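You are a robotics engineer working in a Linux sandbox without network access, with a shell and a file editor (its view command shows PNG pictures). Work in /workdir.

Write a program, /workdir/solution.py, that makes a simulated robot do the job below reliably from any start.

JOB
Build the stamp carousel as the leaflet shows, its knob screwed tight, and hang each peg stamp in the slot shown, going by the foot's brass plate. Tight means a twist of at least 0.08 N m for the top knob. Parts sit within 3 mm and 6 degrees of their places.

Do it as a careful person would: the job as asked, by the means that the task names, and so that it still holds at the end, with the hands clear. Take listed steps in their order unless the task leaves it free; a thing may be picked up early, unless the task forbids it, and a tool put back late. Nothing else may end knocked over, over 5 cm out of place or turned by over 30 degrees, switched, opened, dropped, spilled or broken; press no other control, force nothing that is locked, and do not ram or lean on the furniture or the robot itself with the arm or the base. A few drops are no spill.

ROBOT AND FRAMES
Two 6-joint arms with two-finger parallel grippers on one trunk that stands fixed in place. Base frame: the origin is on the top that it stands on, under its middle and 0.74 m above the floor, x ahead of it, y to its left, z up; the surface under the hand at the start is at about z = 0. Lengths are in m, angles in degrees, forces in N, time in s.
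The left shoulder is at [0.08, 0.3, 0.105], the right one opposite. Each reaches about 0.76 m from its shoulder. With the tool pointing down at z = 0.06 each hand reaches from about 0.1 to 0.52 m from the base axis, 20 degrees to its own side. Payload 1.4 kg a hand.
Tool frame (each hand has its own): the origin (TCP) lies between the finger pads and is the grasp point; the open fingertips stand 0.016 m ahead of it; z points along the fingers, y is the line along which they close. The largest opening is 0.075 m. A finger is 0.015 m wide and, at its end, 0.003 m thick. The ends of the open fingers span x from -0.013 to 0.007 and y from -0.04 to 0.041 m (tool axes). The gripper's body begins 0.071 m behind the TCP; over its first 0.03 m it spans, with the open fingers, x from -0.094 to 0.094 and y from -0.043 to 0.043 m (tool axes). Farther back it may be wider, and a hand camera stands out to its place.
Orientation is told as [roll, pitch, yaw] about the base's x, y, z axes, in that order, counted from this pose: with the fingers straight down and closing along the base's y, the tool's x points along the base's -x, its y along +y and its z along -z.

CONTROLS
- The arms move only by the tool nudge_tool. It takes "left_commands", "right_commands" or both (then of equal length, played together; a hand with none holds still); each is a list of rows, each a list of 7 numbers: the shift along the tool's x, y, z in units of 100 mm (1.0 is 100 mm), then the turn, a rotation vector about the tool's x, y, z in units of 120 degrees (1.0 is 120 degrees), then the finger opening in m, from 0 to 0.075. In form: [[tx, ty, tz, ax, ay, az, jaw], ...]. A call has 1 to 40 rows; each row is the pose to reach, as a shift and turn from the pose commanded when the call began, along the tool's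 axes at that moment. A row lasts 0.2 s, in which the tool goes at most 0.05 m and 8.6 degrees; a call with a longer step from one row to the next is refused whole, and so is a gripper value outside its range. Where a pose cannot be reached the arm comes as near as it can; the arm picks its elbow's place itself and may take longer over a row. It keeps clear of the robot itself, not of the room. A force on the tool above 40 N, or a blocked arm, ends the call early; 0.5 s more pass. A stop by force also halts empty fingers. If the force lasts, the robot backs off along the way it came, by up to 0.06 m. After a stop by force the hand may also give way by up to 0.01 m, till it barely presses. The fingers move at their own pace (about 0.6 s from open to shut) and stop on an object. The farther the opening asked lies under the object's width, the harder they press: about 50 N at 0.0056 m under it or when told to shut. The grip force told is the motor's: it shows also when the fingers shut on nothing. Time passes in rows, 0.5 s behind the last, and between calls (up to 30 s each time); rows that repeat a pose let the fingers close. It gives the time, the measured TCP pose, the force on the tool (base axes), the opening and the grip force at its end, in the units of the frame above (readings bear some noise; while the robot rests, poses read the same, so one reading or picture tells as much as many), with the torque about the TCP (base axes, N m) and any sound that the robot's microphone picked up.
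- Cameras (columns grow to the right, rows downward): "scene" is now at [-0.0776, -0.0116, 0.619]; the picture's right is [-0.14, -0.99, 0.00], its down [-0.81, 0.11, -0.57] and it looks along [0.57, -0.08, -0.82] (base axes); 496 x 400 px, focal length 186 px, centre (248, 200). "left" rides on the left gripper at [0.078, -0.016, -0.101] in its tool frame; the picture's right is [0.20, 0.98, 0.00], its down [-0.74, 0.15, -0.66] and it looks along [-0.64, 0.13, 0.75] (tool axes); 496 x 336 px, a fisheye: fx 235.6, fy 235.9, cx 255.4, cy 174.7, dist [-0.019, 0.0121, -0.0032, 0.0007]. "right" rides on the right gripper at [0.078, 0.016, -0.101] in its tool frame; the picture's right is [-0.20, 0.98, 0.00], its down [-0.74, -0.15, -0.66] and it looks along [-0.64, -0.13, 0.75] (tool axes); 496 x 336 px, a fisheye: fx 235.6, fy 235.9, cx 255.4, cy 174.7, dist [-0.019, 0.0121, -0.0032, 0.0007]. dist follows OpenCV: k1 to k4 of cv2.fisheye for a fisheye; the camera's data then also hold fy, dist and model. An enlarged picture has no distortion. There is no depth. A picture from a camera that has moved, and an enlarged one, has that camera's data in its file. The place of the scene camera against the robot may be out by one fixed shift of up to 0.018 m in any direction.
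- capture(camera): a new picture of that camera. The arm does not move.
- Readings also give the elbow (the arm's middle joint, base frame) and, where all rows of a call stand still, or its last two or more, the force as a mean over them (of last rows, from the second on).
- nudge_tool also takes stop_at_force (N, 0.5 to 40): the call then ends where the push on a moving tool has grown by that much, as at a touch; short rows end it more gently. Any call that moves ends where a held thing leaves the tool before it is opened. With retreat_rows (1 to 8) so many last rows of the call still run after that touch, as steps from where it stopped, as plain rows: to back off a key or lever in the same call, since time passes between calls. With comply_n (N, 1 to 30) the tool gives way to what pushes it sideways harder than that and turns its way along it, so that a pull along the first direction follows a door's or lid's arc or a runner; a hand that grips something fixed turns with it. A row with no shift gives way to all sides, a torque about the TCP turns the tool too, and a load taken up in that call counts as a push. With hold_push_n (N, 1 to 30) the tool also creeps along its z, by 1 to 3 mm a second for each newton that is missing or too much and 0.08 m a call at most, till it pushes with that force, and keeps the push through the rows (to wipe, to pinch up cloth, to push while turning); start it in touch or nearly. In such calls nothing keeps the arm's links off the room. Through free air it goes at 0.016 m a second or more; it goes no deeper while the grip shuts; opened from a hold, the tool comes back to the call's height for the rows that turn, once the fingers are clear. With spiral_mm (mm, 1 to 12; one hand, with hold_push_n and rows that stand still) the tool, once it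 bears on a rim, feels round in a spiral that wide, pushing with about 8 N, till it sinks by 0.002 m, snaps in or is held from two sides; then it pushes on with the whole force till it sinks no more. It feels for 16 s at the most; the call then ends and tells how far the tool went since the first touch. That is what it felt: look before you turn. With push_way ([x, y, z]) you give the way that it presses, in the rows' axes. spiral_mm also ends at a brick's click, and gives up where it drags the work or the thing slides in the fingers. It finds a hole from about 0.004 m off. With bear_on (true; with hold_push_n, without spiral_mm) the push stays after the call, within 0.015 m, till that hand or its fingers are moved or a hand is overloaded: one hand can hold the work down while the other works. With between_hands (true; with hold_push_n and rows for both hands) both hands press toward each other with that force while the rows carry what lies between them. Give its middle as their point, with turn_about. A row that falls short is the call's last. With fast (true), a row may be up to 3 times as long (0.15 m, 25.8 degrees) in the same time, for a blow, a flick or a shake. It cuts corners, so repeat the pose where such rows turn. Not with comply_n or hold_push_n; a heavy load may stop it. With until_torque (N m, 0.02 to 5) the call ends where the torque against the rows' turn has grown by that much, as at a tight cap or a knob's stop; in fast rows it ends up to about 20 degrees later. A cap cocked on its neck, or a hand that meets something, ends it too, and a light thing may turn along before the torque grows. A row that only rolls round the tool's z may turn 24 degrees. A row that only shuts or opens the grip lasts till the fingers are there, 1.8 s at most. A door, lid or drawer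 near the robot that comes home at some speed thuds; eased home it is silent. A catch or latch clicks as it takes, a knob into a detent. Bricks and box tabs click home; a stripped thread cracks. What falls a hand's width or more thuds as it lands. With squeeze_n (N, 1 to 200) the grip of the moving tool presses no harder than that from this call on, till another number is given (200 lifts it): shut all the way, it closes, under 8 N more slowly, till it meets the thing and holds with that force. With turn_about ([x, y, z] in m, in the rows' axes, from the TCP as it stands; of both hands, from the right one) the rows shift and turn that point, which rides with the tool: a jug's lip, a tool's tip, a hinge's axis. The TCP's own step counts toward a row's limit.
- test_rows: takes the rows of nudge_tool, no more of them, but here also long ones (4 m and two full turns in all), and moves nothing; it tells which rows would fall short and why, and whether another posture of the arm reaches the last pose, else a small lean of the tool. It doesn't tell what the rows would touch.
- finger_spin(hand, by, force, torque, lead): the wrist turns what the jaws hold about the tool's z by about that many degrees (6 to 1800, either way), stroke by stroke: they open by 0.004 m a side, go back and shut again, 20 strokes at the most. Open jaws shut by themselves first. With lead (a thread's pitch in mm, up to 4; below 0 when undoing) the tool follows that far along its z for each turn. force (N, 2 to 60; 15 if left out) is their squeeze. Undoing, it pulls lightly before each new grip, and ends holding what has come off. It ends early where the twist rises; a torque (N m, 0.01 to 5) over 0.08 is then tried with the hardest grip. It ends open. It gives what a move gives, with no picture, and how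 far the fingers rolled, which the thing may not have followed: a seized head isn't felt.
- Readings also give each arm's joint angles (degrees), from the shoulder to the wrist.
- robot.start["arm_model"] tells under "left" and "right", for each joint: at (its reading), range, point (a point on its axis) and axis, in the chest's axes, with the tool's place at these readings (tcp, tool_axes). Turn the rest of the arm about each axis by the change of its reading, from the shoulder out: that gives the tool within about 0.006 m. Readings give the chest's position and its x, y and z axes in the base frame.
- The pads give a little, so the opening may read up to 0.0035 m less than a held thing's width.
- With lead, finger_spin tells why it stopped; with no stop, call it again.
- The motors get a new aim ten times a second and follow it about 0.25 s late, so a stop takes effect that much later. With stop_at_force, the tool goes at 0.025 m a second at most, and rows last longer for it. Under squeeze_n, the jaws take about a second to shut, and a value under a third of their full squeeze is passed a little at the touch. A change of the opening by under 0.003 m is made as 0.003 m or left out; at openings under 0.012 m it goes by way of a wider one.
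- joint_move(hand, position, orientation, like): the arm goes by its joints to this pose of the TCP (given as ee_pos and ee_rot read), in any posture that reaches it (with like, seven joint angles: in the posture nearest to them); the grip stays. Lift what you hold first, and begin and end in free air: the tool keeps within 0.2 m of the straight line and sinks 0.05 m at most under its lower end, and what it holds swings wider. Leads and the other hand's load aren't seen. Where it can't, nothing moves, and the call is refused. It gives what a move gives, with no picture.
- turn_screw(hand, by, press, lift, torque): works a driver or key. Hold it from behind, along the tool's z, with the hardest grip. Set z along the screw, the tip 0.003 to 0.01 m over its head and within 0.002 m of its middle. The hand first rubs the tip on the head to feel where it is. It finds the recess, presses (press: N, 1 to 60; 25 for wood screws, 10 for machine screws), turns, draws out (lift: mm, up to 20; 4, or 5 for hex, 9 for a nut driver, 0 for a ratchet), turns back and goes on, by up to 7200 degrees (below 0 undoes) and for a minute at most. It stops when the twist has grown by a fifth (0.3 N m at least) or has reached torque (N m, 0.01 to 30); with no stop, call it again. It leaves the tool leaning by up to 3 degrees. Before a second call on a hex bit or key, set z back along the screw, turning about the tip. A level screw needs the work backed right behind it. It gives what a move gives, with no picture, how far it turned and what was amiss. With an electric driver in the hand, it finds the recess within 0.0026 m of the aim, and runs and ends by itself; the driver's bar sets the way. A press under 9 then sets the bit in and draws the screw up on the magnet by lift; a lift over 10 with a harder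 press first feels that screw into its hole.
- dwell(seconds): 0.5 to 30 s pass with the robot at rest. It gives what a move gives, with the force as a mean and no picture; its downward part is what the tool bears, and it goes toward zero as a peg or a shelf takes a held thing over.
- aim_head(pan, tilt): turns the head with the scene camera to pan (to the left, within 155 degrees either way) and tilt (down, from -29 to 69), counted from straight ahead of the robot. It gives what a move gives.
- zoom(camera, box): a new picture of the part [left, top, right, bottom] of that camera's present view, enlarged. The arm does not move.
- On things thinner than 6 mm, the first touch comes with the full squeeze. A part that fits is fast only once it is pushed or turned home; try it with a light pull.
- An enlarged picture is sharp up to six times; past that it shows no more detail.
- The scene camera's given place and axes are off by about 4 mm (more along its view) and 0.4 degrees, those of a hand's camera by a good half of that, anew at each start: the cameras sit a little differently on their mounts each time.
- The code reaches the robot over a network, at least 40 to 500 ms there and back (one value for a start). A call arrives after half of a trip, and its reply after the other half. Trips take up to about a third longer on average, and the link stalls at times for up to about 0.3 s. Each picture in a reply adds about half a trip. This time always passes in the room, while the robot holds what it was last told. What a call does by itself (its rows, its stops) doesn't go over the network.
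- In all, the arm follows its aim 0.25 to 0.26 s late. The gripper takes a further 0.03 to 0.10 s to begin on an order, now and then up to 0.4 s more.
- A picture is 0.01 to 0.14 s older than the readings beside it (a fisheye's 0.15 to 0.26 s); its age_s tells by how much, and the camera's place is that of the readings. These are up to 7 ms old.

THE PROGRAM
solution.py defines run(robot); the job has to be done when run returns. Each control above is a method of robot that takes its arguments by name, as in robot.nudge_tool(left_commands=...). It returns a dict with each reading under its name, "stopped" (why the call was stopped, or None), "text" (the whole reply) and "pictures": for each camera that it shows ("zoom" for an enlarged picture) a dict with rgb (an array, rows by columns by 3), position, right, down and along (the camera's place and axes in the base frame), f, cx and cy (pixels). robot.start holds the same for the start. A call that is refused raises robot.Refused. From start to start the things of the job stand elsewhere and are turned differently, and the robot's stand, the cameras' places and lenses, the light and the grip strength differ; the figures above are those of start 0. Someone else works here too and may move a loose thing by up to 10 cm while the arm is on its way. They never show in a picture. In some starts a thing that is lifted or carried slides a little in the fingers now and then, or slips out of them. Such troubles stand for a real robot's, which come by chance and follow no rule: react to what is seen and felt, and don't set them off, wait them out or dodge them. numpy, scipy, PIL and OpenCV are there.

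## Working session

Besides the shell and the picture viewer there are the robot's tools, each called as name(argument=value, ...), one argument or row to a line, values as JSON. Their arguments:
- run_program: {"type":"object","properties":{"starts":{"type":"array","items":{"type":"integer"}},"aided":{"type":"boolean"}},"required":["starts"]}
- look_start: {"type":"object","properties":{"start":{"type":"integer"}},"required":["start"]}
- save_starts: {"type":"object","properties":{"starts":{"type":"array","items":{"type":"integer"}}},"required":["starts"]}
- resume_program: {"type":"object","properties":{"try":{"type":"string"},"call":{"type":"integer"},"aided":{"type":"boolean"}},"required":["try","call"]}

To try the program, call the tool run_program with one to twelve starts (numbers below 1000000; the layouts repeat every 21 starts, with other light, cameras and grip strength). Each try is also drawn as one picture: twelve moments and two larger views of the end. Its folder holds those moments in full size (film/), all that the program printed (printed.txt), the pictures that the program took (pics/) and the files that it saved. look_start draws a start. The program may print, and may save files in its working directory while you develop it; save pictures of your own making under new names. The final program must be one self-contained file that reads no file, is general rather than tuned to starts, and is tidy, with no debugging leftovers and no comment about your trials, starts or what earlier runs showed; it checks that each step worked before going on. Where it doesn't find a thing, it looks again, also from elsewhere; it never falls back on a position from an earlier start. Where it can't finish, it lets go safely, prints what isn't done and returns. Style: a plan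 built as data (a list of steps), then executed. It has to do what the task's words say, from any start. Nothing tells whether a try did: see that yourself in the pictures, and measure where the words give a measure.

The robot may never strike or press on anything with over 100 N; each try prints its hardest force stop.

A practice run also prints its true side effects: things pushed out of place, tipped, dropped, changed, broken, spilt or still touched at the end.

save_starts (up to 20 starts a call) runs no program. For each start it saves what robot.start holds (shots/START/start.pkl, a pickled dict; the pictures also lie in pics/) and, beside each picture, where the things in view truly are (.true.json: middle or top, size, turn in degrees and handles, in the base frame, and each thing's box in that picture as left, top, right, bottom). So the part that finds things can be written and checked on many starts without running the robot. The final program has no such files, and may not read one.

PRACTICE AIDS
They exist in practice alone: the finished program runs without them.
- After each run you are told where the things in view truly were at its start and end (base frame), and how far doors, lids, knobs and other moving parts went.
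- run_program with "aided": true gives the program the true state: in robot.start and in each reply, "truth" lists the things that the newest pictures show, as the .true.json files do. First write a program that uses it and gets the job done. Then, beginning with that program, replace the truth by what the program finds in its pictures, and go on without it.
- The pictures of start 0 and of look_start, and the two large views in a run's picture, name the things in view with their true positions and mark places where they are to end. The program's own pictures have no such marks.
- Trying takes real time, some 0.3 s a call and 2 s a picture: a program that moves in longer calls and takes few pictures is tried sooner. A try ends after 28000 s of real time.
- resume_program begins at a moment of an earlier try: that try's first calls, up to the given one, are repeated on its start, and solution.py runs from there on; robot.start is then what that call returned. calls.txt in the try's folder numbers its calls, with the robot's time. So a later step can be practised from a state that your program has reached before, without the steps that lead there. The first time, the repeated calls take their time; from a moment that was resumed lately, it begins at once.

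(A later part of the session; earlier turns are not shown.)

```bash
cd /workdir && cat src/n_plan.py
```

```text
# ---------------------------------------------------------------- the plan

# The ways of fitting a part: its kind of seat, the skill that fits it, and the skill that finishes and confirms it.
THREADING = SpindleSeat, Worker.thread, Worker.confirm_threaded
HANGING = SlotSeat, Worker.hang, Worker.confirm_hung
SCREWING = StudSeat, Worker.start_knob, Worker.tighten


class Job:
    """Any one of these parts is to go to a seat."""

    def __init__(self, name, choices, way, *place):
        self.name, self.choices, self.place = name, choices, place
        self.seat_kind, self.fit, self.finish = way
        self.part, self.looks, self.misses, self.done = None, 0, 0, False

    def seat(self, world, part):
        return self.seat_kind(world, part, *self.place)


def make_plan():
    """The leaflet's steps in their order. The jobs within one step may go in any order."""
    collars, sleeves = ('collar1', 'collar2'), ('sleeve1', 'sleeve2')
    return [
        [Job('the lower collar', collars, THREADING, 12 * MM)],
        [Job('the lower sleeve', sleeves, THREADING, 20 * MM)],
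        [Job('the large wheel', ['lwheel'], THREADING, 56 * MM)],
        [Job(f'the large {colour} stamp', [colour], HANGING, 'lwheel', slot) for slot, colour in enumerate(LARGE)],
        [Job('the upper sleeve', sleeves, THREADING, 74 * MM)],
        [Job('the small wheel', ['swheel'], THREADING, 110 * MM)],
        [Job(f'the small {colour} stamp', [colour], HANGING, 'swheel', slot) for slot, colour in enumerate(SMALL)],
        [Job('the upper collar', collars, THREADING, 128 * MM)],
        [Job('the knob', ['knob'], SCREWING, 136 * MM)],
    ]


class Builder(Worker):
    """Carries out the plan."""
    ATTEMPTS = 8

    def part_for(self, job):
        """The job's part: the one on its seat or in a hand, else the one on the table that is nearest to the foot."""
        if job.part and job.part.mounted and job.part.known:
            return job.part
        parts = [part for part in map(self.world.parts.get, job.choices) if part.known and not part.mounted]
        if not parts or not self.world.foot.known:
            raise Trouble('a part is not found')
        return min(parts, key=lambda part: (not part.held, self.from_foot(part)))

    def from_foot(self, part):
        return norm(self.world.pose(part).p - self.world.pose(self.world.foot).p)

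    def in_order(self, jobs):
        """The jobs that are not done, one by one: next is that whose part is nearest to the foot, of those whose seat is free."""
        def rank(job):
            try:
                part = self.part_for(job)
            except Trouble:
                return 2, 0
            return bool(job.seat(self.world, part).blockers()), self.from_foot(part)

        waiting = [job for job in jobs if not job.done]
        while waiting:
            yield waiting.pop(waiting.index(min(waiting, key=rank)))

    def spare_seats(self, part):
        """Places on the table for a part, each with its arm. It stays the way up that it is; a lying one is laid across."""
        world, pose = self.world, self.world.pose(part)
        slope = -pose.axis @ part.parent.pose.axis if part.held else pose.axis[2]
        rest = Pose() if slope > 0.7 else on_its_side(part) if slope > -0.75 else on_its_head(part)
        for arm in [part.parent] if part.held else sorted(self.arms, key=lambda arm: norm(arm.shoulder - pose.p)):
            for place in spare_places(world, part, arm):
                for across in vec(80, -80)[:1 + (abs(rest.axis[2]) < 0.5)] * DEG:
                    yield arm, TableSeat(Space(world, [part]), Pose(place, rot_z(azimuth(place - arm.shoulder) + across)) @ rest)

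    def move_to_spare(self, part):
        """Moves a part, or puts a held one down, to a roomy place. Tells whether there was a way to."""
        for arm, seat in list(self.spare_seats(part)):
            if not part.held:
                pick = choose_pick(self.world, part, seat, [arm])
                if not pick:
                    continue
                self.take(part, pick)
            choice = choose_turn(seat, [self.grip_on(part)])
            if choice:
                self.put_down(part, seat, *choice)
                return True
        return False

    def set_aside(self, part):
        """Gets a part out of the way. Where the fingers find no room round it, the carousel or a neighbour makes way."""
        if not self.move_to_spare(part):
            covered = self.world.parts['lwheel'].mounted and not part.perched and self.from_foot(part) < 0.125
            if part.loose and not (covered and self.push_carousel(part)):
                any(map(self.move_to_spare, Space(self.world, [part]).neighbours([self.world.pose(part)], skin_points(part), 0.03)))
            raise Trouble(f'there is no way to set {part.name} aside')

    def clear_away(self, but=None):
        """Sets aside what is in a hand or has fallen onto a disc."""
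        for part in sorted(self.world.parts.values(), key=lambda part: not part.held):
            if part is not but and (part.held or part.perched):
                self.set_aside(part)

    def make_room(self, plan):
        """Goes through the plan in thought, and sets aside the parts that the growing carousel would shut in."""
        world, shut_in = self.world, []
        self.clear_away()
        with world.supposing():
            for job in (job for step in plan for job in self.in_order(step)):
                part = self.part_for(job)
                seat = job.seat(world, part)
                if world.parts['lwheel'].mounted and self.from_foot(part) < 0.18:
                    pick = choose_pick(world, part, seat, self.arms)
                    if not pick or pick.crowding > 8:
                        shut_in.append(part)
                world.put(part, seat.parent, seat.home, np.zeros(6))
        for part in shut_in:
            self.set_aside(part)

    def pick_for(self, job, part):
        world, seat = self.world, job.seat(self.world, part)
        return choose_pick(world, part, seat if upright(world.pose(part)) else OtherHand(world, part, seat), self.arms)

    def fetch(self, job, part):
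        """Frees the job's seat and takes its part."""
        world = self.world
        while job.seat(world, part).blockers():
            self.set_aside(job.seat(world, part).blockers()[0])
        if part.name == 'lwheel' or part.last_place is not None and not part.keyed and part not in self.steady:
            self.examine(part)
        pick = self.pick_for(job, part)
        if not pick:
            self.set_aside(part)
            raise Trouble(f'{part.name} was hard to reach')
        self.take(part, pick)

    def mount(self, job, part):
        """Brings the job's part to its seat. Returns the arm that did it."""
        if part.held and job.misses >= 2:
            self.set_aside(part)
            part.last_place = self.world.pose(part).p
        if not part.held:
            job.misses = 0
            self.fetch(job, part)
        seat = job.seat(self.world, part)
        ready = not seat.blockers() and (self.grip_on(part).from_above or self.pass_over(part, seat))
        choice = ready and choose_turn(seat, [self.grip_on(part)])
        if not choice:
            self.set_aside(part)
            raise Trouble(f'{part.name} needs another grip')
        job.part, job.looks, job.misses = part, 0, job.misses + 1
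        job.fit(self, part, seat, *choice)
        return choice[0].arm

    def revisit(self, job, part):
        """Brings a hand over a part that is on its seat. Returns that arm."""
        seat = job.seat(self.world, part)
        grip, turn = self.grip_at(part, seat)
        self.hover(grip.arm, grip.tool(seat.over, turn), grip.ajar)
        return grip.arm

    def attempt(self, job):
        """Fits the job's part and makes sure of it. A part that went home by feel, and that two looks do not refute, counts."""
        world, part = self.world, self.part_for(job)
        self.clear_away(but=part)
        arm = self.revisit(job, part) if part.mounted else self.mount(job, part)
        seat = job.seat(world, part)
        seen, job.looks = job.finish(self, part, seat, arm), job.looks + 1
        if seen is False:
            if not part.keyed:
                self.seek_fallen(part)
            raise Trouble(f'{part.name} is not seen on its seat')
        if seen is None and job.looks < 2:
            raise Trouble(f'{part.name} needs a second look')
        job.done = True

    def seek_fallen(self, part):
        """Looks on the table for a part that was not seen on its seat. If it is not there, the seat has to be looked at again."""
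        place = part.parent, self.world.local(part), HUNG, part.pivot
        self.world.lose(part)
        try:
            self.recover()
        finally:
            if not part.known:
                self.world.put(part, *place)

    def recover(self):
        """Brings the hands into free air and apart, and looks for missing parts."""
        for arm in self.arms:
            self.back_out(arm)
        if self.world.unknown():
            self.survey()
        elif not any(map(self.parked, self.arms)):
            self.park_both()

    def persist(self, name, action, *arguments):
        """Tries an action till it works or the attempts are used up, shunning the poses at which it went wrong."""
        self.steady = set()
        for arm in self.arms:
            arm.target, arm.mishaps = None, []
        for attempt in range(self.ATTEMPTS):
            try:
                if attempt:
                    self.recover()
                return action(*arguments)
            except Trouble as trouble:
                print(f'{name}: {trouble}')
                for arm in self.arms:
                    arm.target, arm.mishaps = None, arm.mishaps + [arm.target] * bool(arm.target)

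    def inspect(self, jobs):
        """Looks at the carousel from the head, and reopens the jobs whose stamps seem to have left their seats."""
        world = self.world
        self.park_both()
        seen = world.measure(world.zoom('scene', world.pose(world.foot)(SPINDLE_TOP / 2 * UP), 0.22))
        for job in jobs:
            if job.done and job.seat_kind is SlotSeat and (seen.get(job.part.name) is False or self.off_seat(job.part, job.seat(world, job.part)) > 2.5 * MM):
                job.done = False

    def complete(self, jobs):
        """Works through the jobs, inspects them and mends what is amiss. Tells whether all are done."""
        for job in self.in_order(jobs):
            self.persist(job.name, self.attempt, job)
        if len(jobs) > 1:
            self.persist('the inspection', self.inspect, jobs)
            for job in self.in_order(jobs):
                self.persist(job.name, self.attempt, job)
        return all(job.done for job in jobs)

    def wind_up(self):
        self.recover()
        self.clear_away()
        self.park_both()

    def build(self, plan):
        jobs = [job for step in plan for job in step]
        self.persist('finding the parts', self.get_ready)
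        self.persist('making room', self.make_room, plan)
        for step in plan + [jobs]:
            if not self.complete(step):
                break
        self.persist('clearing the hands', self.wind_up)
        undone = [job.name for job in jobs if not job.done]
        print('Not done: ' + ', '.join(undone) if undone else 'The carousel is built.')


def run(robot):
    Builder(World(robot)).build(make_plan())
```

```bash
cd /workdir && cat src/m_work.py
```

```text
# ---------------------------------------------------------------- handling the parts

SQUEEZE = 25
SLOT_LIFT, THREAD_PITCH = 6.5 * MM, 1 * MM
# The twist at which a stroke of the knob ends, well over the 0.08 N m that count as tight.
TWIST = 0.15
# Doubt (mm, degrees) of a part's place in the fingers, and of a stamp's in its slot.
HELD, HUNG = (0.9, 0.4, 0.9, 0.8, 1.5, 0.8), (1.2, 1.2, 0.3, 1.5, 1.5, 0)


class Worker(Looker):
    """Takes and fits the parts. Each way of fitting has a second half that tells how the part sits, as `peer` does."""

    # -- taking and putting down

    def reach_round(self, part, grip, spin, opening):
        """Puts the open fingers round a part where it rests or is held out. Tells whether the part is there."""
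        world, arm = self.world, grip.arm

        def goal(up):
            return grip.tool(world.pose(part), spin).shifted(up * (world.pose(part).axis if part.held else UP))

        height = 0.03 if part.mounted else grip.hover if part.loose else HOVER
        self.hover(arm, goal(height), opening)
        arm.way_back = [goal(height)]
        self.glide(arm, goal(height - 0.006), goal(0.016))
        seen = self.peer(arm, part, world.pose(part)(part.middle * UP), 0.075)
        if part.loose and not seen:
            world.lose(part)
        if not part.known or seen is False:
            return False
        self.glide(arm, goal(0), pace=0.008)
        self.settle(arm, goal(0), 1.2 * MM)
        if part.kind == 'collar' and part.loose and grip.from_above:
            self.glide(arm, goal(-3 * MM), pace=0.003)
        return True

    def shut_on(self, part, grip):
        self.set_jaw(grip.arm, 0.0, squeeze_n=SQUEEZE)
        if abs(grip.arm.opening - grip.width + 1 * MM) > 3 * MM:
            if part.loose:
                self.world.lose(part)
            raise Trouble(f'{part.name} is not in the fingers')
        grip.arm.held_width = grip.arm.opening

    def grasp(self, part, grip, spin, opening):
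        """Closes the fingers on a part, which centres it between them."""
        if not self.reach_round(part, grip, spin, opening):
            raise Trouble(f'{part.name} is not under the hand')
        self.shut_on(part, grip)
        held = grip.arm.pose.inverse() @ self.world.pose(part) @ Pose(grip.pivot * UP)
        centred = Pose(held.p * [1, 0, 1], turn_onto(held.axis, held.axis * ([0, 1, 0] if grip.by_ends else [1, 0, 1])) @ held.R)
        self.world.put(part, grip.arm, centred @ Pose(-grip.pivot * UP), HELD, grip.pivot)

    def take(self, part, pick):
        """Takes a part off the table."""
        arm = pick.grip.arm
        self.grasp(part, pick.grip, pick.spin, pick.grip.wide)
        lifts = [0.003 * UP, pick.way_out + 0.003 * UP] * int(pick.way_out.any()) + [pick.way_out + HOVER * UP]
        arm.way_back = [arm.pose.shifted(lifts[-1])]
        self.glide(arm, *[arm.pose.shifted(lift) for lift in lifts])

    def grip_on(self, part):
        """The grip in which a part is held."""
        return Grip(part.parent, part, self.world.local(part).inverse(), part.parent.opening + 1 * MM)

    def grip_at(self, part, seat):
        """The easiest grip and turn for a part that is on its seat."""
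        choice = choose_turn(seat, [grip_from_above(arm, part, tilt * DEG) for arm in self.arms for tilt in seat.tilts])
        if not choice:
            raise Trouble(f'{part.name} is out of reach')
        return choice

    def watch_hold(self, part, point, sure):
        """Measures how the part sits in the fingers, and what lies round the point. Unless `sure`, an unclear sight will do."""
        world, arm = self.world, part.parent
        world.unsettle(part, 0.6, 0.05, 0.6, 0.2, 1, 0.2)
        if part.keyed:
            world.measure(world.capture(arm.name))
        seen = self.peer(arm, part, point)
        if seen or seen is None and not sure:
            return True
        world.unsettle(part, 4, 0.3, 4, 1, 10, 1)
        world.measure(world.capture(arm.name))
        return bool(self.peer(arm, part, point))

    def check_hold(self, part, point, sure=True):
        if not self.watch_hold(part, point, sure):
            raise Trouble(f'{part.name} is not seen in the fingers')

    def goal(self, part, parent, place, turn):
        """The tool's pose that brings the held part to a place on the parent."""
        return self.world.pose(parent) @ place @ Pose(R=rot_z(turn)) @ self.world.local(part).inverse()

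    def let_go(self, grip, rise):
        """Opens the fingers and lifts the hand."""
        self.set_jaw(grip.arm, grip.ajar)
        grip.arm.way_back = [grip.arm.pose.shifted(rise * UP)]
        self.back_out(grip.arm)

    def nudge_foot(self, amount):
        """Notes that a touch may have moved the foot by so many millimetres and degrees."""
        self.world.unsettle(self.world.foot, amount, amount, 0, 0, 0, amount)

    def off_seat(self, part, seat):
        return norm(self.world.local(part)(part.pivot * UP) - seat.home(part.pivot * UP))

    def put_down(self, part, seat, grip, turn):
        """Sets a part on the table."""
        world, arm = self.world, grip.arm

        def goal(up):
            return self.goal(part, None, seat.home.shifted(up * UP), turn)

        self.travel(arm, goal(FLIGHT_FLOOR))
        self.look(arm)
        self.watch_hold(part, world.pose(part)(part.middle * UP), True)
        arm.way_back = [goal(FLIGHT_FLOOR)]
        self.glide(arm, goal(0.01))
        self.glide(arm, goal(-2 * MM), pace=0.004)
        world.lay(part, seat.home @ Pose(R=rot_z(turn)), 2, 3)
        self.let_go(grip, grip.hover)
        self.look(arm)

    def pass_over(self, part, seat):
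        """Passes a part that was picked up toppled to the other hand. Tells whether there was a way to."""
        world, held = self.world, self.grip_on(part)
        choice = OtherHand(world, part, seat).choose(held)
        if choice:
            pose, grip, spin = choice
            self.park(grip.arm)
            self.travel(held.arm, held.tool(pose, 0))
            self.watch_hold(part, world.pose(part)(part.middle * UP), True)
            world.unsettle(part, 1.5, 1.5, 1.5, 1, 1, 1)
            self.grasp(part, grip, spin, grip.wide)
            world.unsettle(part, 1, 0, 1, 1, 2, 1)
            self.set_jaw(held.arm, held.ajar)
            self.back_out(grip.arm)
            self.park(held.arm)
        return bool(choice)

    def push_carousel(self, part):
        """Slides the carousel a little off a part that lies under its rim, with shut fingers. Tells whether there was a way to."""
        world = self.world
        push = choose_push(world, part)
        if push:
            arm, tool, way = push
            beside, over = tool.shifted(-STAND_OFF * way), tool.shifted(HOVER * UP - STAND_OFF * way)
            self.hover(arm, over, 1 * MM)
            arm.way_back = [beside, over]
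            self.glide(arm, beside)
            try:
                behind = self.glide(arm, tool.shifted(0.7 * PUSH * way), pace=0.003)
                self.glide(arm, tool.shifted((PUSH + min(behind, 0.015)) * way), pace=0.003)
            finally:
                world.foot.rest = world.foot.rest.shifted(max(0, way @ (arm.pose.p - tool.p)) * way)
                self.nudge_foot(4)
            self.back_out(arm)
            self.survey()
        return bool(push)

    # -- the spindle

    def bring_to_spindle(self, part, turn):
        """Brings a part just over the spindle's top."""
        self.travel(part.parent, self.goal(part, self.world.foot, Pose((SPINDLE_TOP + 0.016) * UP), turn))
        self.look(part.parent)
        self.check_hold(part, self.world.pose(self.world.foot)((SPINDLE_TOP + 0.004) * UP))
        self.glide(part.parent, self.goal(part, self.world.foot, Pose((SPINDLE_TOP + 0.005) * UP), turn))

    def lower_on_spindle(self, part, turn, start, end, slack, pace):
        """Lines a part up with the spindle at one height and lowers it toward another, till it stays behind by less than `slack`."""
        world, arm = self.world, part.parent

        def goal(height):
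            return self.goal(part, world.foot, Pose(height * UP), turn)

        for _ in range(4):
            arm.way_back = [goal(SPINDLE_TOP + 0.016)]
            self.nudge_foot(0.2)
            self.check_hold(part, world.pose(world.foot)((start + 0.004) * UP), sure=False)
            self.settle(arm, goal(start), vec(0.6, 0.6, 2) * MM)
            if self.glide(arm, goal(end), pace=pace) < slack:
                return
            self.glide(arm, goal(start))
        raise Trouble(f'{part.name} does not go onto the spindle')

    def thread(self, part, seat, grip, turn):
        """Slides a collar, sleeve or wheel down the spindle."""
        world, arm, lowest = self.world, grip.arm, seat.lowest(grip)
        self.bring_to_spindle(part, turn)
        stages = np.maximum(SPINDLE_TOP + vec(5, -7, -22) * MM, lowest)
        for start, end in zip(stages, stages[1:]):
            self.lower_on_spindle(part, turn, start, end, 3 * MM, 0.004)
        if lowest < stages[-1] - 4 * MM and self.glide(arm, self.goal(part, world.foot, Pose(lowest * UP), turn), pace=0.008) > 4 * MM:
            raise Trouble(f'{part.name} sticks on the spindle')
        self.nudge_foot(0.6)
        world.put(part, world.foot, seat.home, (0.5, 0.5, 1, 0.5, 0.5, 3) if part.keyed else (0.3, 0.3, 1, 0.3, 0.3, 0))
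        self.let_go(grip, max(0.02, SPINDLE_TOP + 0.03 - arm.pose.p[2]))

    def confirm_threaded(self, part, seat, arm):
        self.world.measure(self.world.capture(arm.name))
        seen = self.peer(arm, part, self.world.pose(part)(part.middle * UP))
        return seen and bool(self.world.local(part).p[2] < seat.height + 2.8 * MM)

    # -- the slots

    def check_slot(self, part, seat, sure):
        self.world.unsettle(seat.parent, 0.1, 0.1, 0, 0.2, 0.2, 0.3)
        self.check_hold(part, self.world.pose(part)((seat.neck - 0.006) * UP), sure)

    def hang(self, part, seat, grip, turn):
        """Slides a stamp into its slot and lets it down on its head."""
        arm, mouth = grip.arm, seat.rim + 3 * MM

        def goal(out, up=SLOT_LIFT):
            return self.goal(part, seat.parent, seat.at(out, up), turn)

        self.travel(arm, goal(seat.entry, HOVER))
        self.look(arm)
        self.check_slot(part, seat, sure=True)
        arm.way_back = [goal(seat.entry, HOVER)]
        self.glide(arm, goal(seat.entry, HOVER - 0.006), goal(seat.entry), goal(mouth))
        for _ in range(4):
            arm.way_back = [goal(seat.entry), goal(seat.entry, HOVER)]
            self.check_slot(part, seat, sure=False)
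            self.settle(arm, goal(mouth), vec(2, 0.55, 2.5) * MM, seat.axes)
            if self.glide(arm, goal(seat.rim - 8 * MM), pace=0.004) < 3 * MM:
                return self.lodge(part, seat, grip, turn)
            self.glide(arm, goal(mouth))
        raise Trouble(f'{part.name} does not go into its slot')

    def lodge(self, part, seat, grip, turn):
        """Takes a stamp along its slot till it meets the end, turns the wheel square to the foot with it, and leaves it hanging."""
        world, arm, wheel = self.world, grip.arm, seat.parent

        def goal(out, up=4.5 * MM):
            return self.goal(part, wheel, seat.at(out, up), turn)

        arm.way_back = [goal(seat.entry, SLOT_LIFT), goal(seat.entry, HOVER)]
        for beyond in vec(4.5, 8.5, 12.5) * MM:
            self.glide(arm, goal(-beyond), pace=0.004)
            end = (arm.pose.p - goal(0).p) @ seat.axes[:, 0]
            if end + beyond > 2.3 * MM:
                break
        if end > 6 * MM:
            raise Trouble(f'{part.name} sticks in its slot')
        wheel.rest = Pose(R=rot_z(-np.clip(azimuth(world.local(wheel).R[:, 0]), -4 * DEG, 4 * DEG))) @ wheel.rest
        self.glide(arm, goal(end, 0.3 * MM), pace=0.003)
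        self.nudge_foot(0.4)
        world.unsettle(wheel, 0.2, 0.2, 0, 0.8, 0.8, 1.5)
        world.put(part, wheel, seat.home, HUNG, seat.neck)
        self.let_go(grip, HOVER)

    def confirm_hung(self, part, seat, arm):
        """Looks how the stamp hangs, and takes it to the slot's end if it hangs short of that."""
        world = self.world
        sighting = world.zoom(arm.name, world.pose(part)(seat.neck * UP), 0.085)
        seen = world.measure(sighting).get(part.name)
        for out in vec(5, 10, 15) * MM:
            if not seen:
                with world.supposing():
                    world.put(part, seat.parent, seat.at(out, 0), HUNG, seat.neck)
                    tally, pose = world.fit_alone(sighting, part)
                if tally.likeness > 0.7 and tally.found > 15:
                    world.put(part, seat.parent, pose, HUNG, seat.neck)
                    seen = True
        if not seen or self.off_seat(part, seat) < 2 * MM:
            return seen
        grip, turn = self.grip_at(part, seat)
        self.grasp(part, grip, turn, grip.ajar)
        self.glide(grip.arm, grip.arm.pose.shifted(4 * MM * UP), pace=0.003)
        self.lodge(part, seat, grip, 0.0)
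        return None

    # -- the knob

    def twist(self, grip, pose, turn, by, pace=0.012):
        """Turns the gripped knob clockwise. Tells whether the twist rose to its limit."""
        aims = self.aims_along(grip.arm, [grip.arc(pose, turn, turn - by)], pace)
        stopped = self.play(grip.arm, aims, until_torque=TWIST)
        if stopped and 'torque' not in stopped:
            raise Trouble(stopped)
        return bool(stopped)

    def depth_on_stud(self, part):
        """How far the held knob has sunk over the stud's tip."""
        self.check_hold(part, self.world.pose(part).p, sure=False)
        place = (self.world.pose(self.world.foot).inverse() @ self.world.pose(part)).p
        if place[2] > SPINDLE_TOP - 0.8 * MM or norm(place[:2]) > 3.5 * MM:
            raise Trouble('the knob has missed the stud')
        return SPINDLE_TOP - place[2]

    def start_knob(self, part, seat, grip, turn):
        """Sets the knob on the stud and turns it to and fro under a light push, till a stroke forward leaves it well sunk."""
        world, pressed = self.world, SPINDLE_TOP - 7.5 * MM
        self.bring_to_spindle(part, turn)
        self.lower_on_spindle(part, turn, SPINDLE_TOP + 4 * MM, pressed, 7 * MM, 0.002)
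        self.depth_on_stud(part)
        grip.arm.way_back.insert(0, grip.arm.pose)
        for aside in [0 * UP] + [2 * MM * level(angle) for angle in SPINS[::9]]:
            grip, axis = self.grip_on(part), world.pose(world.foot).shifted(pressed * UP + aside)
            if aside.any():
                self.follow(grip.arm, [grip.arc(axis, turn - STROKE, turn)], pace=0.012)
            self.twist(grip, axis, turn, STROKE)
            self.nudge_foot(0.3)
            depth = self.depth_on_stud(part)
            if depth > 2.3 * MM:
                world.put(part, world.foot, Pose((SPINDLE_TOP - depth) * UP), (0.2, 0.2, 1, 0, 0, 0))
                return self.let_go(grip, 0.03)
        raise Trouble('the knob does not sink onto the stud')

    def tighten(self, part, seat, arm):
        """Screws the knob down stroke by stroke, till it is on its seat and a second, slow stroke meets the twist too."""
        world, stops, snug = self.world, 0, False
        grip, turn = self.grip_at(part, seat)
        if not self.reach_round(part, grip, turn, grip.wide):
            return False
        for count in range(45):
            self.shut_on(part, grip)
            push = 4 * MM if world.local(part).p[2] > SPINDLE_TOP - 4.2 * MM else 1 * MM
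            stopped = self.twist(grip, world.pose(part).shifted(-push * UP), turn, *((20 * DEG, 0.003) if snug else (STROKE,)))
            self.nudge_foot(1.5 if stopped else 0.3)
            if stopped and snug:
                self.let_go(grip, 0.03)
                return True
            self.set_jaw(grip.arm, grip.wide)
            self.follow(grip.arm, [grip.arc(world.pose(part), grip.spin_on(world.pose(part)), turn)])
            if not stopped and not snug:
                part.rest = part.rest.shifted(-THREAD_PITCH * STROKE / (2 * np.pi) * UP)
            if stopped or count % 3 == 2:
                world.unsettle(part, 0, 0, 0.7, 0, 0, 0)
                if self.peer(grip.arm, part, world.pose(part).p) is False:
                    return False
            snug, stops = stopped and self.off_seat(part, seat) < 2.7 * MM, stops + stopped
            if stops > 4:
                break
        raise Trouble('the knob does not come tight on its seat')
```

```bash
cd /workdir && cat src/g_world.py src/h_find.py
```

```text
# ---------------------------------------------------------------- what the robot believes

SCENE_DOUBT = [10 * MM] * 3 + [0.4 * DEG] * 3


class Trouble(Exception):
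    """Something is not as the step expects it."""


def table_doubt(part, pose, shift, turn):
    return [shift, shift, 0, 0, 0, turn if part.keyed or abs(pose.axis[2]) < 0.5 else 0]


class Part:
    """A part rests on its parent: the table (None), another part, or the arm that holds it."""

    def __init__(self, name):
        self.name, self.shape = name, shape_of(name)
        self.kind = 'lstamp' if name in LARGE else 'sstamp' if name in SMALL else name.rstrip('12')
        self.parent, self.rest, self.pivot, self.last_place = None, None, 0.0, None
        self.middle = max(piece.points[:, 2].max() for piece in self.shape) / 2
        self.keyed = name in ('foot', 'lwheel', 'swheel')

    @property
    def known(self):
        return self.rest is not None and (not isinstance(self.parent, Part) or self.parent.known)

    @property
    def loose(self):
        return self.known and self.parent is None

    @property
    def perched(self):
        """It has come to rest on a disc, not on the table."""
        return self.loose and min(self.rest(piece.points)[:, 2].min() for piece in self.shape) > 2 * MM

    @property
    def held(self):
        return self.known and isinstance(self.parent, Arm)

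    @property
    def mounted(self):
        return self.rest is not None and isinstance(self.parent, Part)

    @property
    def slack(self):
        """How far a touch may move the part on its parent."""
        if self.parent is None:
            return self.doubt(*table_doubt(self, self.rest, 2, 2))
        if self.held:
            return self.doubt(3, 0.3, 3, 1.5, 7, 1.5)
        if self.parent.name == 'foot' and not self.keyed:
            return self.doubt(0.1, 0.1, 0.6, 0.1, 0.1, 0)
        return self.doubt(1, 1, 0.4, 1, 1, 2 * self.keyed)

    def doubt(self, *sigma):
        """The covariance of a shift (mm) and a turn (degrees) about the point at which the part is held or hangs."""
        mix = np.diag(np.repeat([MM, DEG], 3) * sigma)
        mix[:3, 3:] = skew(self.rest.axis * self.pivot) @ mix[3:, 3:]
        return mix @ mix.T


class Sighting:
    """A picture, made ready for fitting."""

    def __init__(self, camera, view, white):
        self.camera, self.view = camera, view
        self.image = cv2.GaussianBlur((view.rgb / white).astype(np.float32), (0, 0), 0.6)


def table_colour(view):
    """The table's colour in a picture: the lighter of the untinted pixels where the table should be."""
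    grid = table_grid(((0.12, 0.52), (-0.3, 0.3)), 4 * MM).reshape(-1, 3)
    X = view.stated.inverse()(grid)
    uv = view.project(X)
    colours = sample(view.rgb.astype(np.float32), uv[view.shows(uv) & (X[:, 2] > 0)])
    tint = colours / colours.mean(1, keepdims=True).clip(1)
    colours = colours[np.linalg.norm(tint - np.median(tint, 0), axis=1) < 0.1]
    light = colours.mean(1)
    return np.median(colours[(light >= np.percentile(light, 45)) & (light <= np.percentile(light, 90))], 0)


class World:
    """The robot's controls and cameras, and one joint estimate of cameras, arms and parts."""

    def __init__(self, robot):
        self.robot, self.belief = robot, Belief()
        self.belief.reset('scene', SCENE_DOUBT)
        self.arms = {name: Arm(name, self.belief, robot.start) for name in ('left', 'right')}
        self.parts = {name: Part(name) for name in PART_NAMES}
        for name in PART_NAMES:
            self.belief.reset(name, np.zeros(6))
        self.foot = self.parts['foot']
        self.white, self.full_view, self.clutter, self.fence = {}, {}, [], fence_around([(0.5, 0.3), (0.5, -0.3)])

    def call(self, control, **arguments):
        try:
            reply = getattr(self.robot, control)(**arguments)
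        except self.robot.Refused as refusal:
            raise Trouble(f'{control} was refused: {refusal}') from None
        if 'left_ee_pos' in reply:
            for arm in self.arms.values():
                arm.read(reply)
        return reply

    # -- poses

    def frames(self, x):
        """Pose and slopes of the table (None), both tools and every known part."""
        frames = {None: (Pose(), np.zeros((6, len(x))))}
        frames.update({arm: arm.tool(x) for arm in self.arms.values()})
        for part in self.parts.values():
            if part.known:
                frames[part] = carried(frames[part.parent], part.rest, x, self.belief.at[part.name])
        return frames

    def pose(self, thing):
        return self.frames(self.belief.x)[thing][0]

    def local(self, part):
        """A part's pose on its parent."""
        return part.rest.nudged(self.belief.x[self.belief.at[part.name]])

    def put(self, part, parent, rest, sigma, pivot=0.0):
        """Notes that a part rests on a parent, within this shift (mm) and turn (degrees) about its pivot."""
        part.parent, part.rest, part.pivot = parent, rest, pivot
        self.belief.reset(part.name, part.doubt(*sigma))

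    def lay(self, part, pose, shift, turn):
        """Notes that a part rests on the table."""
        self.put(part, None, pose, table_doubt(part, pose, shift, turn), part.middle)

    def unsettle(self, part, *sigma):
        """Notes that a part may have moved on its parent by this shift (mm) and turn (degrees)."""
        self.belief.loosen(part.name, part.doubt(*sigma))

    def lose(self, part):
        """Notes that a part is not where it was thought to be."""
        part.last_place = self.pose(part).p
        self.forget(part)

    def forget(self, part):
        part.parent, part.rest = None, None

    @contextmanager
    def supposing(self):
        """Within it parts may be put elsewhere; afterwards all is as before."""
        x, P = self.belief.x.copy(), self.belief.P.copy()
        places = {part: (part.parent, part.rest, part.pivot) for part in self.parts.values()}
        try:
            yield
        finally:
            self.belief.x, self.belief.P = x, P
            for part, place in places.items():
                part.parent, part.rest, part.pivot = place

    def unknown(self):
        return [part for part in self.parts.values() if part.rest is None]

    def camera(self, name, view, x):
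        if name == 'scene':
            return carried((Pose(), np.zeros((6, len(x)))), view.stated, x, self.belief.at['scene'])
        arm = self.arms[name]
        return carried(arm.tool(x), Pose(arm.mount.p, arm.reading.R.T @ view.stated.R), x, self.belief.at[name + ' eye'])

    def bodies(self, camera, x):
        frames = self.frames(x)
        bodies = {part.name: (part.shape, *frames[part]) for part in self.parts.values() if part.known}
        for arm in self.arms.values():
            bodies.update(arm.bodies(frames[arm], own_camera=arm.name == camera))
        return bodies

    # -- pictures

    def sighting(self, camera, view):
        if camera not in self.white:
            self.white[camera] = table_colour(view)
        return Sighting(camera, view, self.white[camera])

    def capture(self, camera):
        self.full_view[camera] = View(self.call('capture', camera=camera)['pictures'][camera])
        return self.sighting(camera, self.full_view[camera])

    def zoom(self, camera, point, width):
        """An enlarged picture that shows about this width around a point."""
        view = self.full_view[camera]
        if camera == 'scene':
            place = self.camera(camera, view, self.belief.x)[0]
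        else:
            arm = self.arms[camera]
            place = arm.pose @ arm.mount.nudged(self.belief.x[self.belief.at[camera + ' eye']])
        X = place.inverse()(point)
        half = np.clip(width * view.f[0] / norm(X), 83, 300) / 2 * vec(1, view.height / view.width if camera == 'scene' else 1)
        centre = np.clip(view.project(X), half, vec(view.width, view.height) - half)
        reply = self.call('zoom', camera=camera, box=[float(v) for v in np.r_[centre - half, centre + half]])
        return self.sighting(camera, View(reply['pictures']['zoom']))

    def panorama(self):
        """The whole work area in six enlarged pictures of the scene camera, joined."""
        view = self.full_view['scene']
        size = vec(view.width, view.height) * view.f[0] / 1080
        corner = view.project(view.stated.inverse()(vec(0.29, 0, 0))) - size * [1.5, 1]
        tiles = [[self.call('zoom', camera='scene', box=[float(v) for v in np.r_[corner + size * [i, j], corner + size * [i + 1, j + 1]]])
                  ['pictures']['zoom'] for i in range(3)] for j in range(2)]
        joined = np.vstack([np.hstack([tile['rgb'] for tile in row]) for row in tiles])
        return self.sighting('scene', View(dict(tiles[0][0], rgb=joined)))

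    def fit(self, sighting, names, P=None, aligned=False):
        return fit_picture(self.belief.x, self.belief.P if P is None else P, sighting.view, sighting.image,
                           lambda x: self.camera(sighting.camera, sighting.view, x), lambda x: self.bodies(sighting.camera, x),
                           names, aligned)

    def fit_alone(self, sighting, part):
        """How well a part suits a picture if nothing else may move, and its best pose on its parent. Learns nothing."""
        at, alone = self.belief.at[part.name], np.zeros_like(self.belief.P)
        alone[at, at] = self.belief.P[at, at]
        x, _, tallies = self.fit(sighting, [part.name], alone)
        return tallies.get(part.name, Tally()), part.rest.nudged(x[at])

    def measure(self, sighting, names=None, aligned=False):
        """Learns from a picture. Returns {name: True or False} for the bodies that it confirms or refutes."""
        names = names or [part.name for part in self.parts.values() if part.known]
        x, P, tallies = self.fit(sighting, names, aligned=aligned)
        poor = [name for name, tally in tallies.items() if tally.share < 0.6]
        if poor:
            good, nudged = [name for name in tallies if name not in poor], {}
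            for name in poor:
                if name in self.parts and tallies[name].count > 10:
                    slack = {name: self.parts[name].slack}
                    tally = self.fit(sighting, good + [name], self.belief.loosened({**nudged, **slack}), aligned)[2].get(name, Tally())
                    if tally.share > max(0.7, tallies[name].share + 0.15) and tally.found > 10:
                        good, nudged, tallies[name] = good + [name], {**nudged, **slack}, tally
            x, P, _ = self.fit(sighting, [name for name in tallies if tallies[name].share > 0.5], self.belief.loosened(nudged), aligned)
        self.belief.x, self.belief.P = x, P
        return {name: bool(tally.share > 0.5) for name, tally in tallies.items()
                if tally.share > 0.5 and tally.found > 5 or tally.share < 0.35 and tally.against > max(6, 0.45 * tally.count)}
# ---------------------------------------------------------------- finding parts

WORK_AREA, CLUTTER_HEIGHT = ((0.07, 0.55), (-0.41, 0.41)), 0.105


def probes(part):
    """Points within the part's main pieces, by material, the most telling material first."""
    groups = {}
    for piece in part.shape:
        if piece.kind != 'mark' and piece.material not in ('steel', 'rubber') and piece.radius > 0.012:
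            reach = np.abs(piece.points[:, :2]).max()
            rings = ((0.35, 0), (0.6, 0), (0.92, 0)) if reach > 0.03 else ((0.8, -0.7), (0.8, 0.7))
            groups[piece.material] = np.vstack([circle(out * reach, piece.centre[2] + up * piece.half_height, 10) for out, up in rings])
    if part.kind.endswith('stamp'):
        size = DIM[part.kind]
        groups['wood'] = np.vstack([groups['wood'], np.linspace(size['z2'] + 3, size['z3'] - 3, 10)[:, None] * MM * UP])
    return sorted(groups.items(), key=lambda item: (item[0] in ('white', 'grey'), item[0] == ('hub' if part.keyed else 'wood')))


def on_its_side(part):
    """The pose in which a part lies on the table over the origin, pointing along x."""
    points = np.vstack([piece.points for piece in part.shape]) - part.middle * UP
    R = max((rot_y(angle) for angle in np.arange(88, 100) * DEG), key=lambda R: (points @ R[2]).min())
    return Pose(-(points @ R[2]).min() * UP, R) @ Pose(-part.middle * UP)


def on_its_head(part):
    return Pose(2 * part.middle * UP, rot_x(np.pi))


def toppled(part):
    """The poses in which a part can come to rest over the origin after a fall."""
    sides = [Pose(R=rot_z(angle)) @ on_its_side(part) for angle in np.arange(0, 360, 20) * DEG]
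    return sides + [on_its_head(part)] * (part.name == 'knob')


class Finder:
    """Looks in one picture for parts whose place is not known."""

    def __init__(self, world, sighting, area):
        self.world, self.sighting, self.maps = world, sighting, {}
        self.area = table_grid(area, 3 * MM).reshape(-1, 3)
        self.search_on(None)

    def search_on(self, support):
        """Turns the search to the table (None) or to a part's disc, and notes which pixels are explained by what is known."""
        world, view = self.world, self.sighting.view
        self.camera, self.grid = world.camera(self.sighting.camera, view, world.belief.x)[0], self.area
        if support:
            (middle, radius, half), place = cylinders_of(support)[0], world.pose(support).p
            self.grid = self.area[np.linalg.norm((self.area - place)[:, :2], axis=1) < radius] + (place[2] + middle + half) * UP
        bodies = {name: body[:2] for name, body in world.bodies(self.sighting.camera, world.belief.x).items()}
        self.taken = np.zeros((view.height, view.width), np.uint8)
        for outline in sorted(outlines(view, self.camera, bodies), key=lambda o: self.camera(o.pose(o.piece.centre))[2]):
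            if outline.piece.kind != 'mark':
                self.taken[outline.mask(view, 1) > 0] = not support or outline.piece is not support.shape[0]

    def suits(self, material, points):
        """How well the colours at each set of points suit the material, leaving out those that are hidden."""
        if material not in self.maps:
            faces = dict(wood=('wood', 'rubber'), white=('white' if self.world.parts['grey'].known else 'lit',)).get(material, (material,))
            self.maps[material] = np.max([likeness(self.sighting.image, face) for face in faces], 0).astype(np.float32)
        X = self.camera.inverse()(points)
        uv = self.sighting.view.project(X)
        clear = (sample(self.taken, uv) == 0) & self.sighting.view.shows(uv) & (X[..., 2] > 0)
        return (sample(self.maps[material], uv) * clear).sum(-1) / np.maximum(clear.sum(-1), 0.5 * clear.shape[-1])

    def candidates(self, part, rests, count):
        """The poses at which the picture's colours suit the part best."""
        groups, found = probes(part), []
        for rest in rests:
            places, score = self.grid, 1.0
            for material, points in groups:
                score = score * self.suits(material, places[:, None] + rest(points))
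                places, score = places[score > 0.08], score[score > 0.08]
            material, points = groups[0]
            middle = rest(points).mean(0)
            around = circle(np.linalg.norm(rest(points) - middle, axis=1).max() + 0.02, 0, 12)
            score = score * (1 - self.suits(material, places[:, None] + middle + around))
            found += [(score[i], rest.shifted(places[i])) for i in np.argsort(-score)[:300]]
        best = []
        for score, pose in sorted(found, key=lambda item: -item[0]):
            middle = groups[0][1].mean(0)
            if len(best) < count and all(norm(pose(middle) - other(middle)) > 0.02 or pose.axis @ other.axis < 0.8 for other in best):
                best.append(pose)
        return best

    def turned_right(self, part, pose):
        """The foot with its plate, or a wheel with its slots, where the picture has them."""
        angles = np.arange(0, 360, 2) * DEG
        if part.name == 'foot':
            material, sign, points = 'brass', 1, np.array([[x, y, DIM['foot']['h']] for x in (33, 43) for y in (-15, -8, 0, 8, 15)]) * MM
        else:
            slots, first, radius = SLOTS[part.name]
            material, sign = 'wood', -1
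            points = np.array([(radius + more) * level(first + k * 2 * np.pi / slots) + 2 * MM * UP for k in range(slots) for more in (0, 0.005, 0.01)])
        shifts = [vec(x, y, 0) * MM for x in (-4, -2, 0, 2, 4) for y in (-4, -2, 0, 2, 4)]
        turned_points = np.array([points @ rot_z(a).T for a in angles])
        score = sign * self.suits(material, pose.p + np.array(shifts)[:, None, None] + turned_points)
        return Pose(pose.p, rot_z(angles[cv2.blur(score.max(0)[None].astype(np.float32), (3, 1)).argmax()]))

    def tried(self, part, pose):
        """How well the part suits the picture near this pose, and the pose at which it suits best."""
        world = self.world
        world.lay(part, pose, 3, 4 if part.keyed else 10)
        tally, pose = world.fit_alone(self.sighting, part)
        world.forget(part)
        colour = min(self.suits(material, pose(points)) for material, points in probes(part))
        return tally.likeness * min(1, tally.count / 12) * min(1, colour / 0.35), pose

    def best(self, part, rests):
        poses = self.candidates(part, rests, 2 if part.keyed else 5 if len(rests) == 1 else 10)
        results = [self.tried(part, self.turned_right(part, pose) if part.keyed else pose) for pose in poses]
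        return max(results, key=lambda result: result[0], default=(0, None))

    def clutter(self):
        """The faces (normal, offset) of a block round each large wooden thing that is no part of the job."""
        places = table_grid(((0.07, 0.62), (-0.52, 0.52)), 2 * MM)
        wood = (self.suits('wood', places[:, :, None]) > 0.3).astype(np.uint8)
        wood = cv2.morphologyEx(cv2.morphologyEx(wood, cv2.MORPH_OPEN, np.ones((3, 3))), cv2.MORPH_CLOSE, np.ones((5, 5)))
        count, labels = cv2.connectedComponents(wood)
        patches = [places[labels == k] for k in range(1, count)]
        return [ConvexHull(np.vstack([patch, patch + CLUTTER_HEIGHT * UP])).equations for patch in patches if len(patch) * (2 * MM) ** 2 > 0.01]

    def find(self, parts):
        """Places those of these parts in the world that the picture shows. One that got lost may lie toppled, and on a disc."""
        for part in sorted(parts, key=lambda part: part.name not in LARGE):
            fallen, results = part.last_place is not None and not part.keyed, []
            for support in [None] + [disc for disc in self.world.parts.values() if fallen and disc.keyed and disc.known and not disc.held]:
                self.search_on(support)
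                for rests, bias in (([Pose()], 0.02), (toppled(part), 0))[:1 + fallen]:
                    score, pose = self.best(part, rests)
                    results.append((score + bias - 0.05 * bool(support), pose))
            score, pose = max(results, key=lambda result: result[0])
            if score > 0.7:
                self.world.lay(part, pose, 100, 20)
                self.world.measure(self.sighting, [part.name], aligned=True)
```

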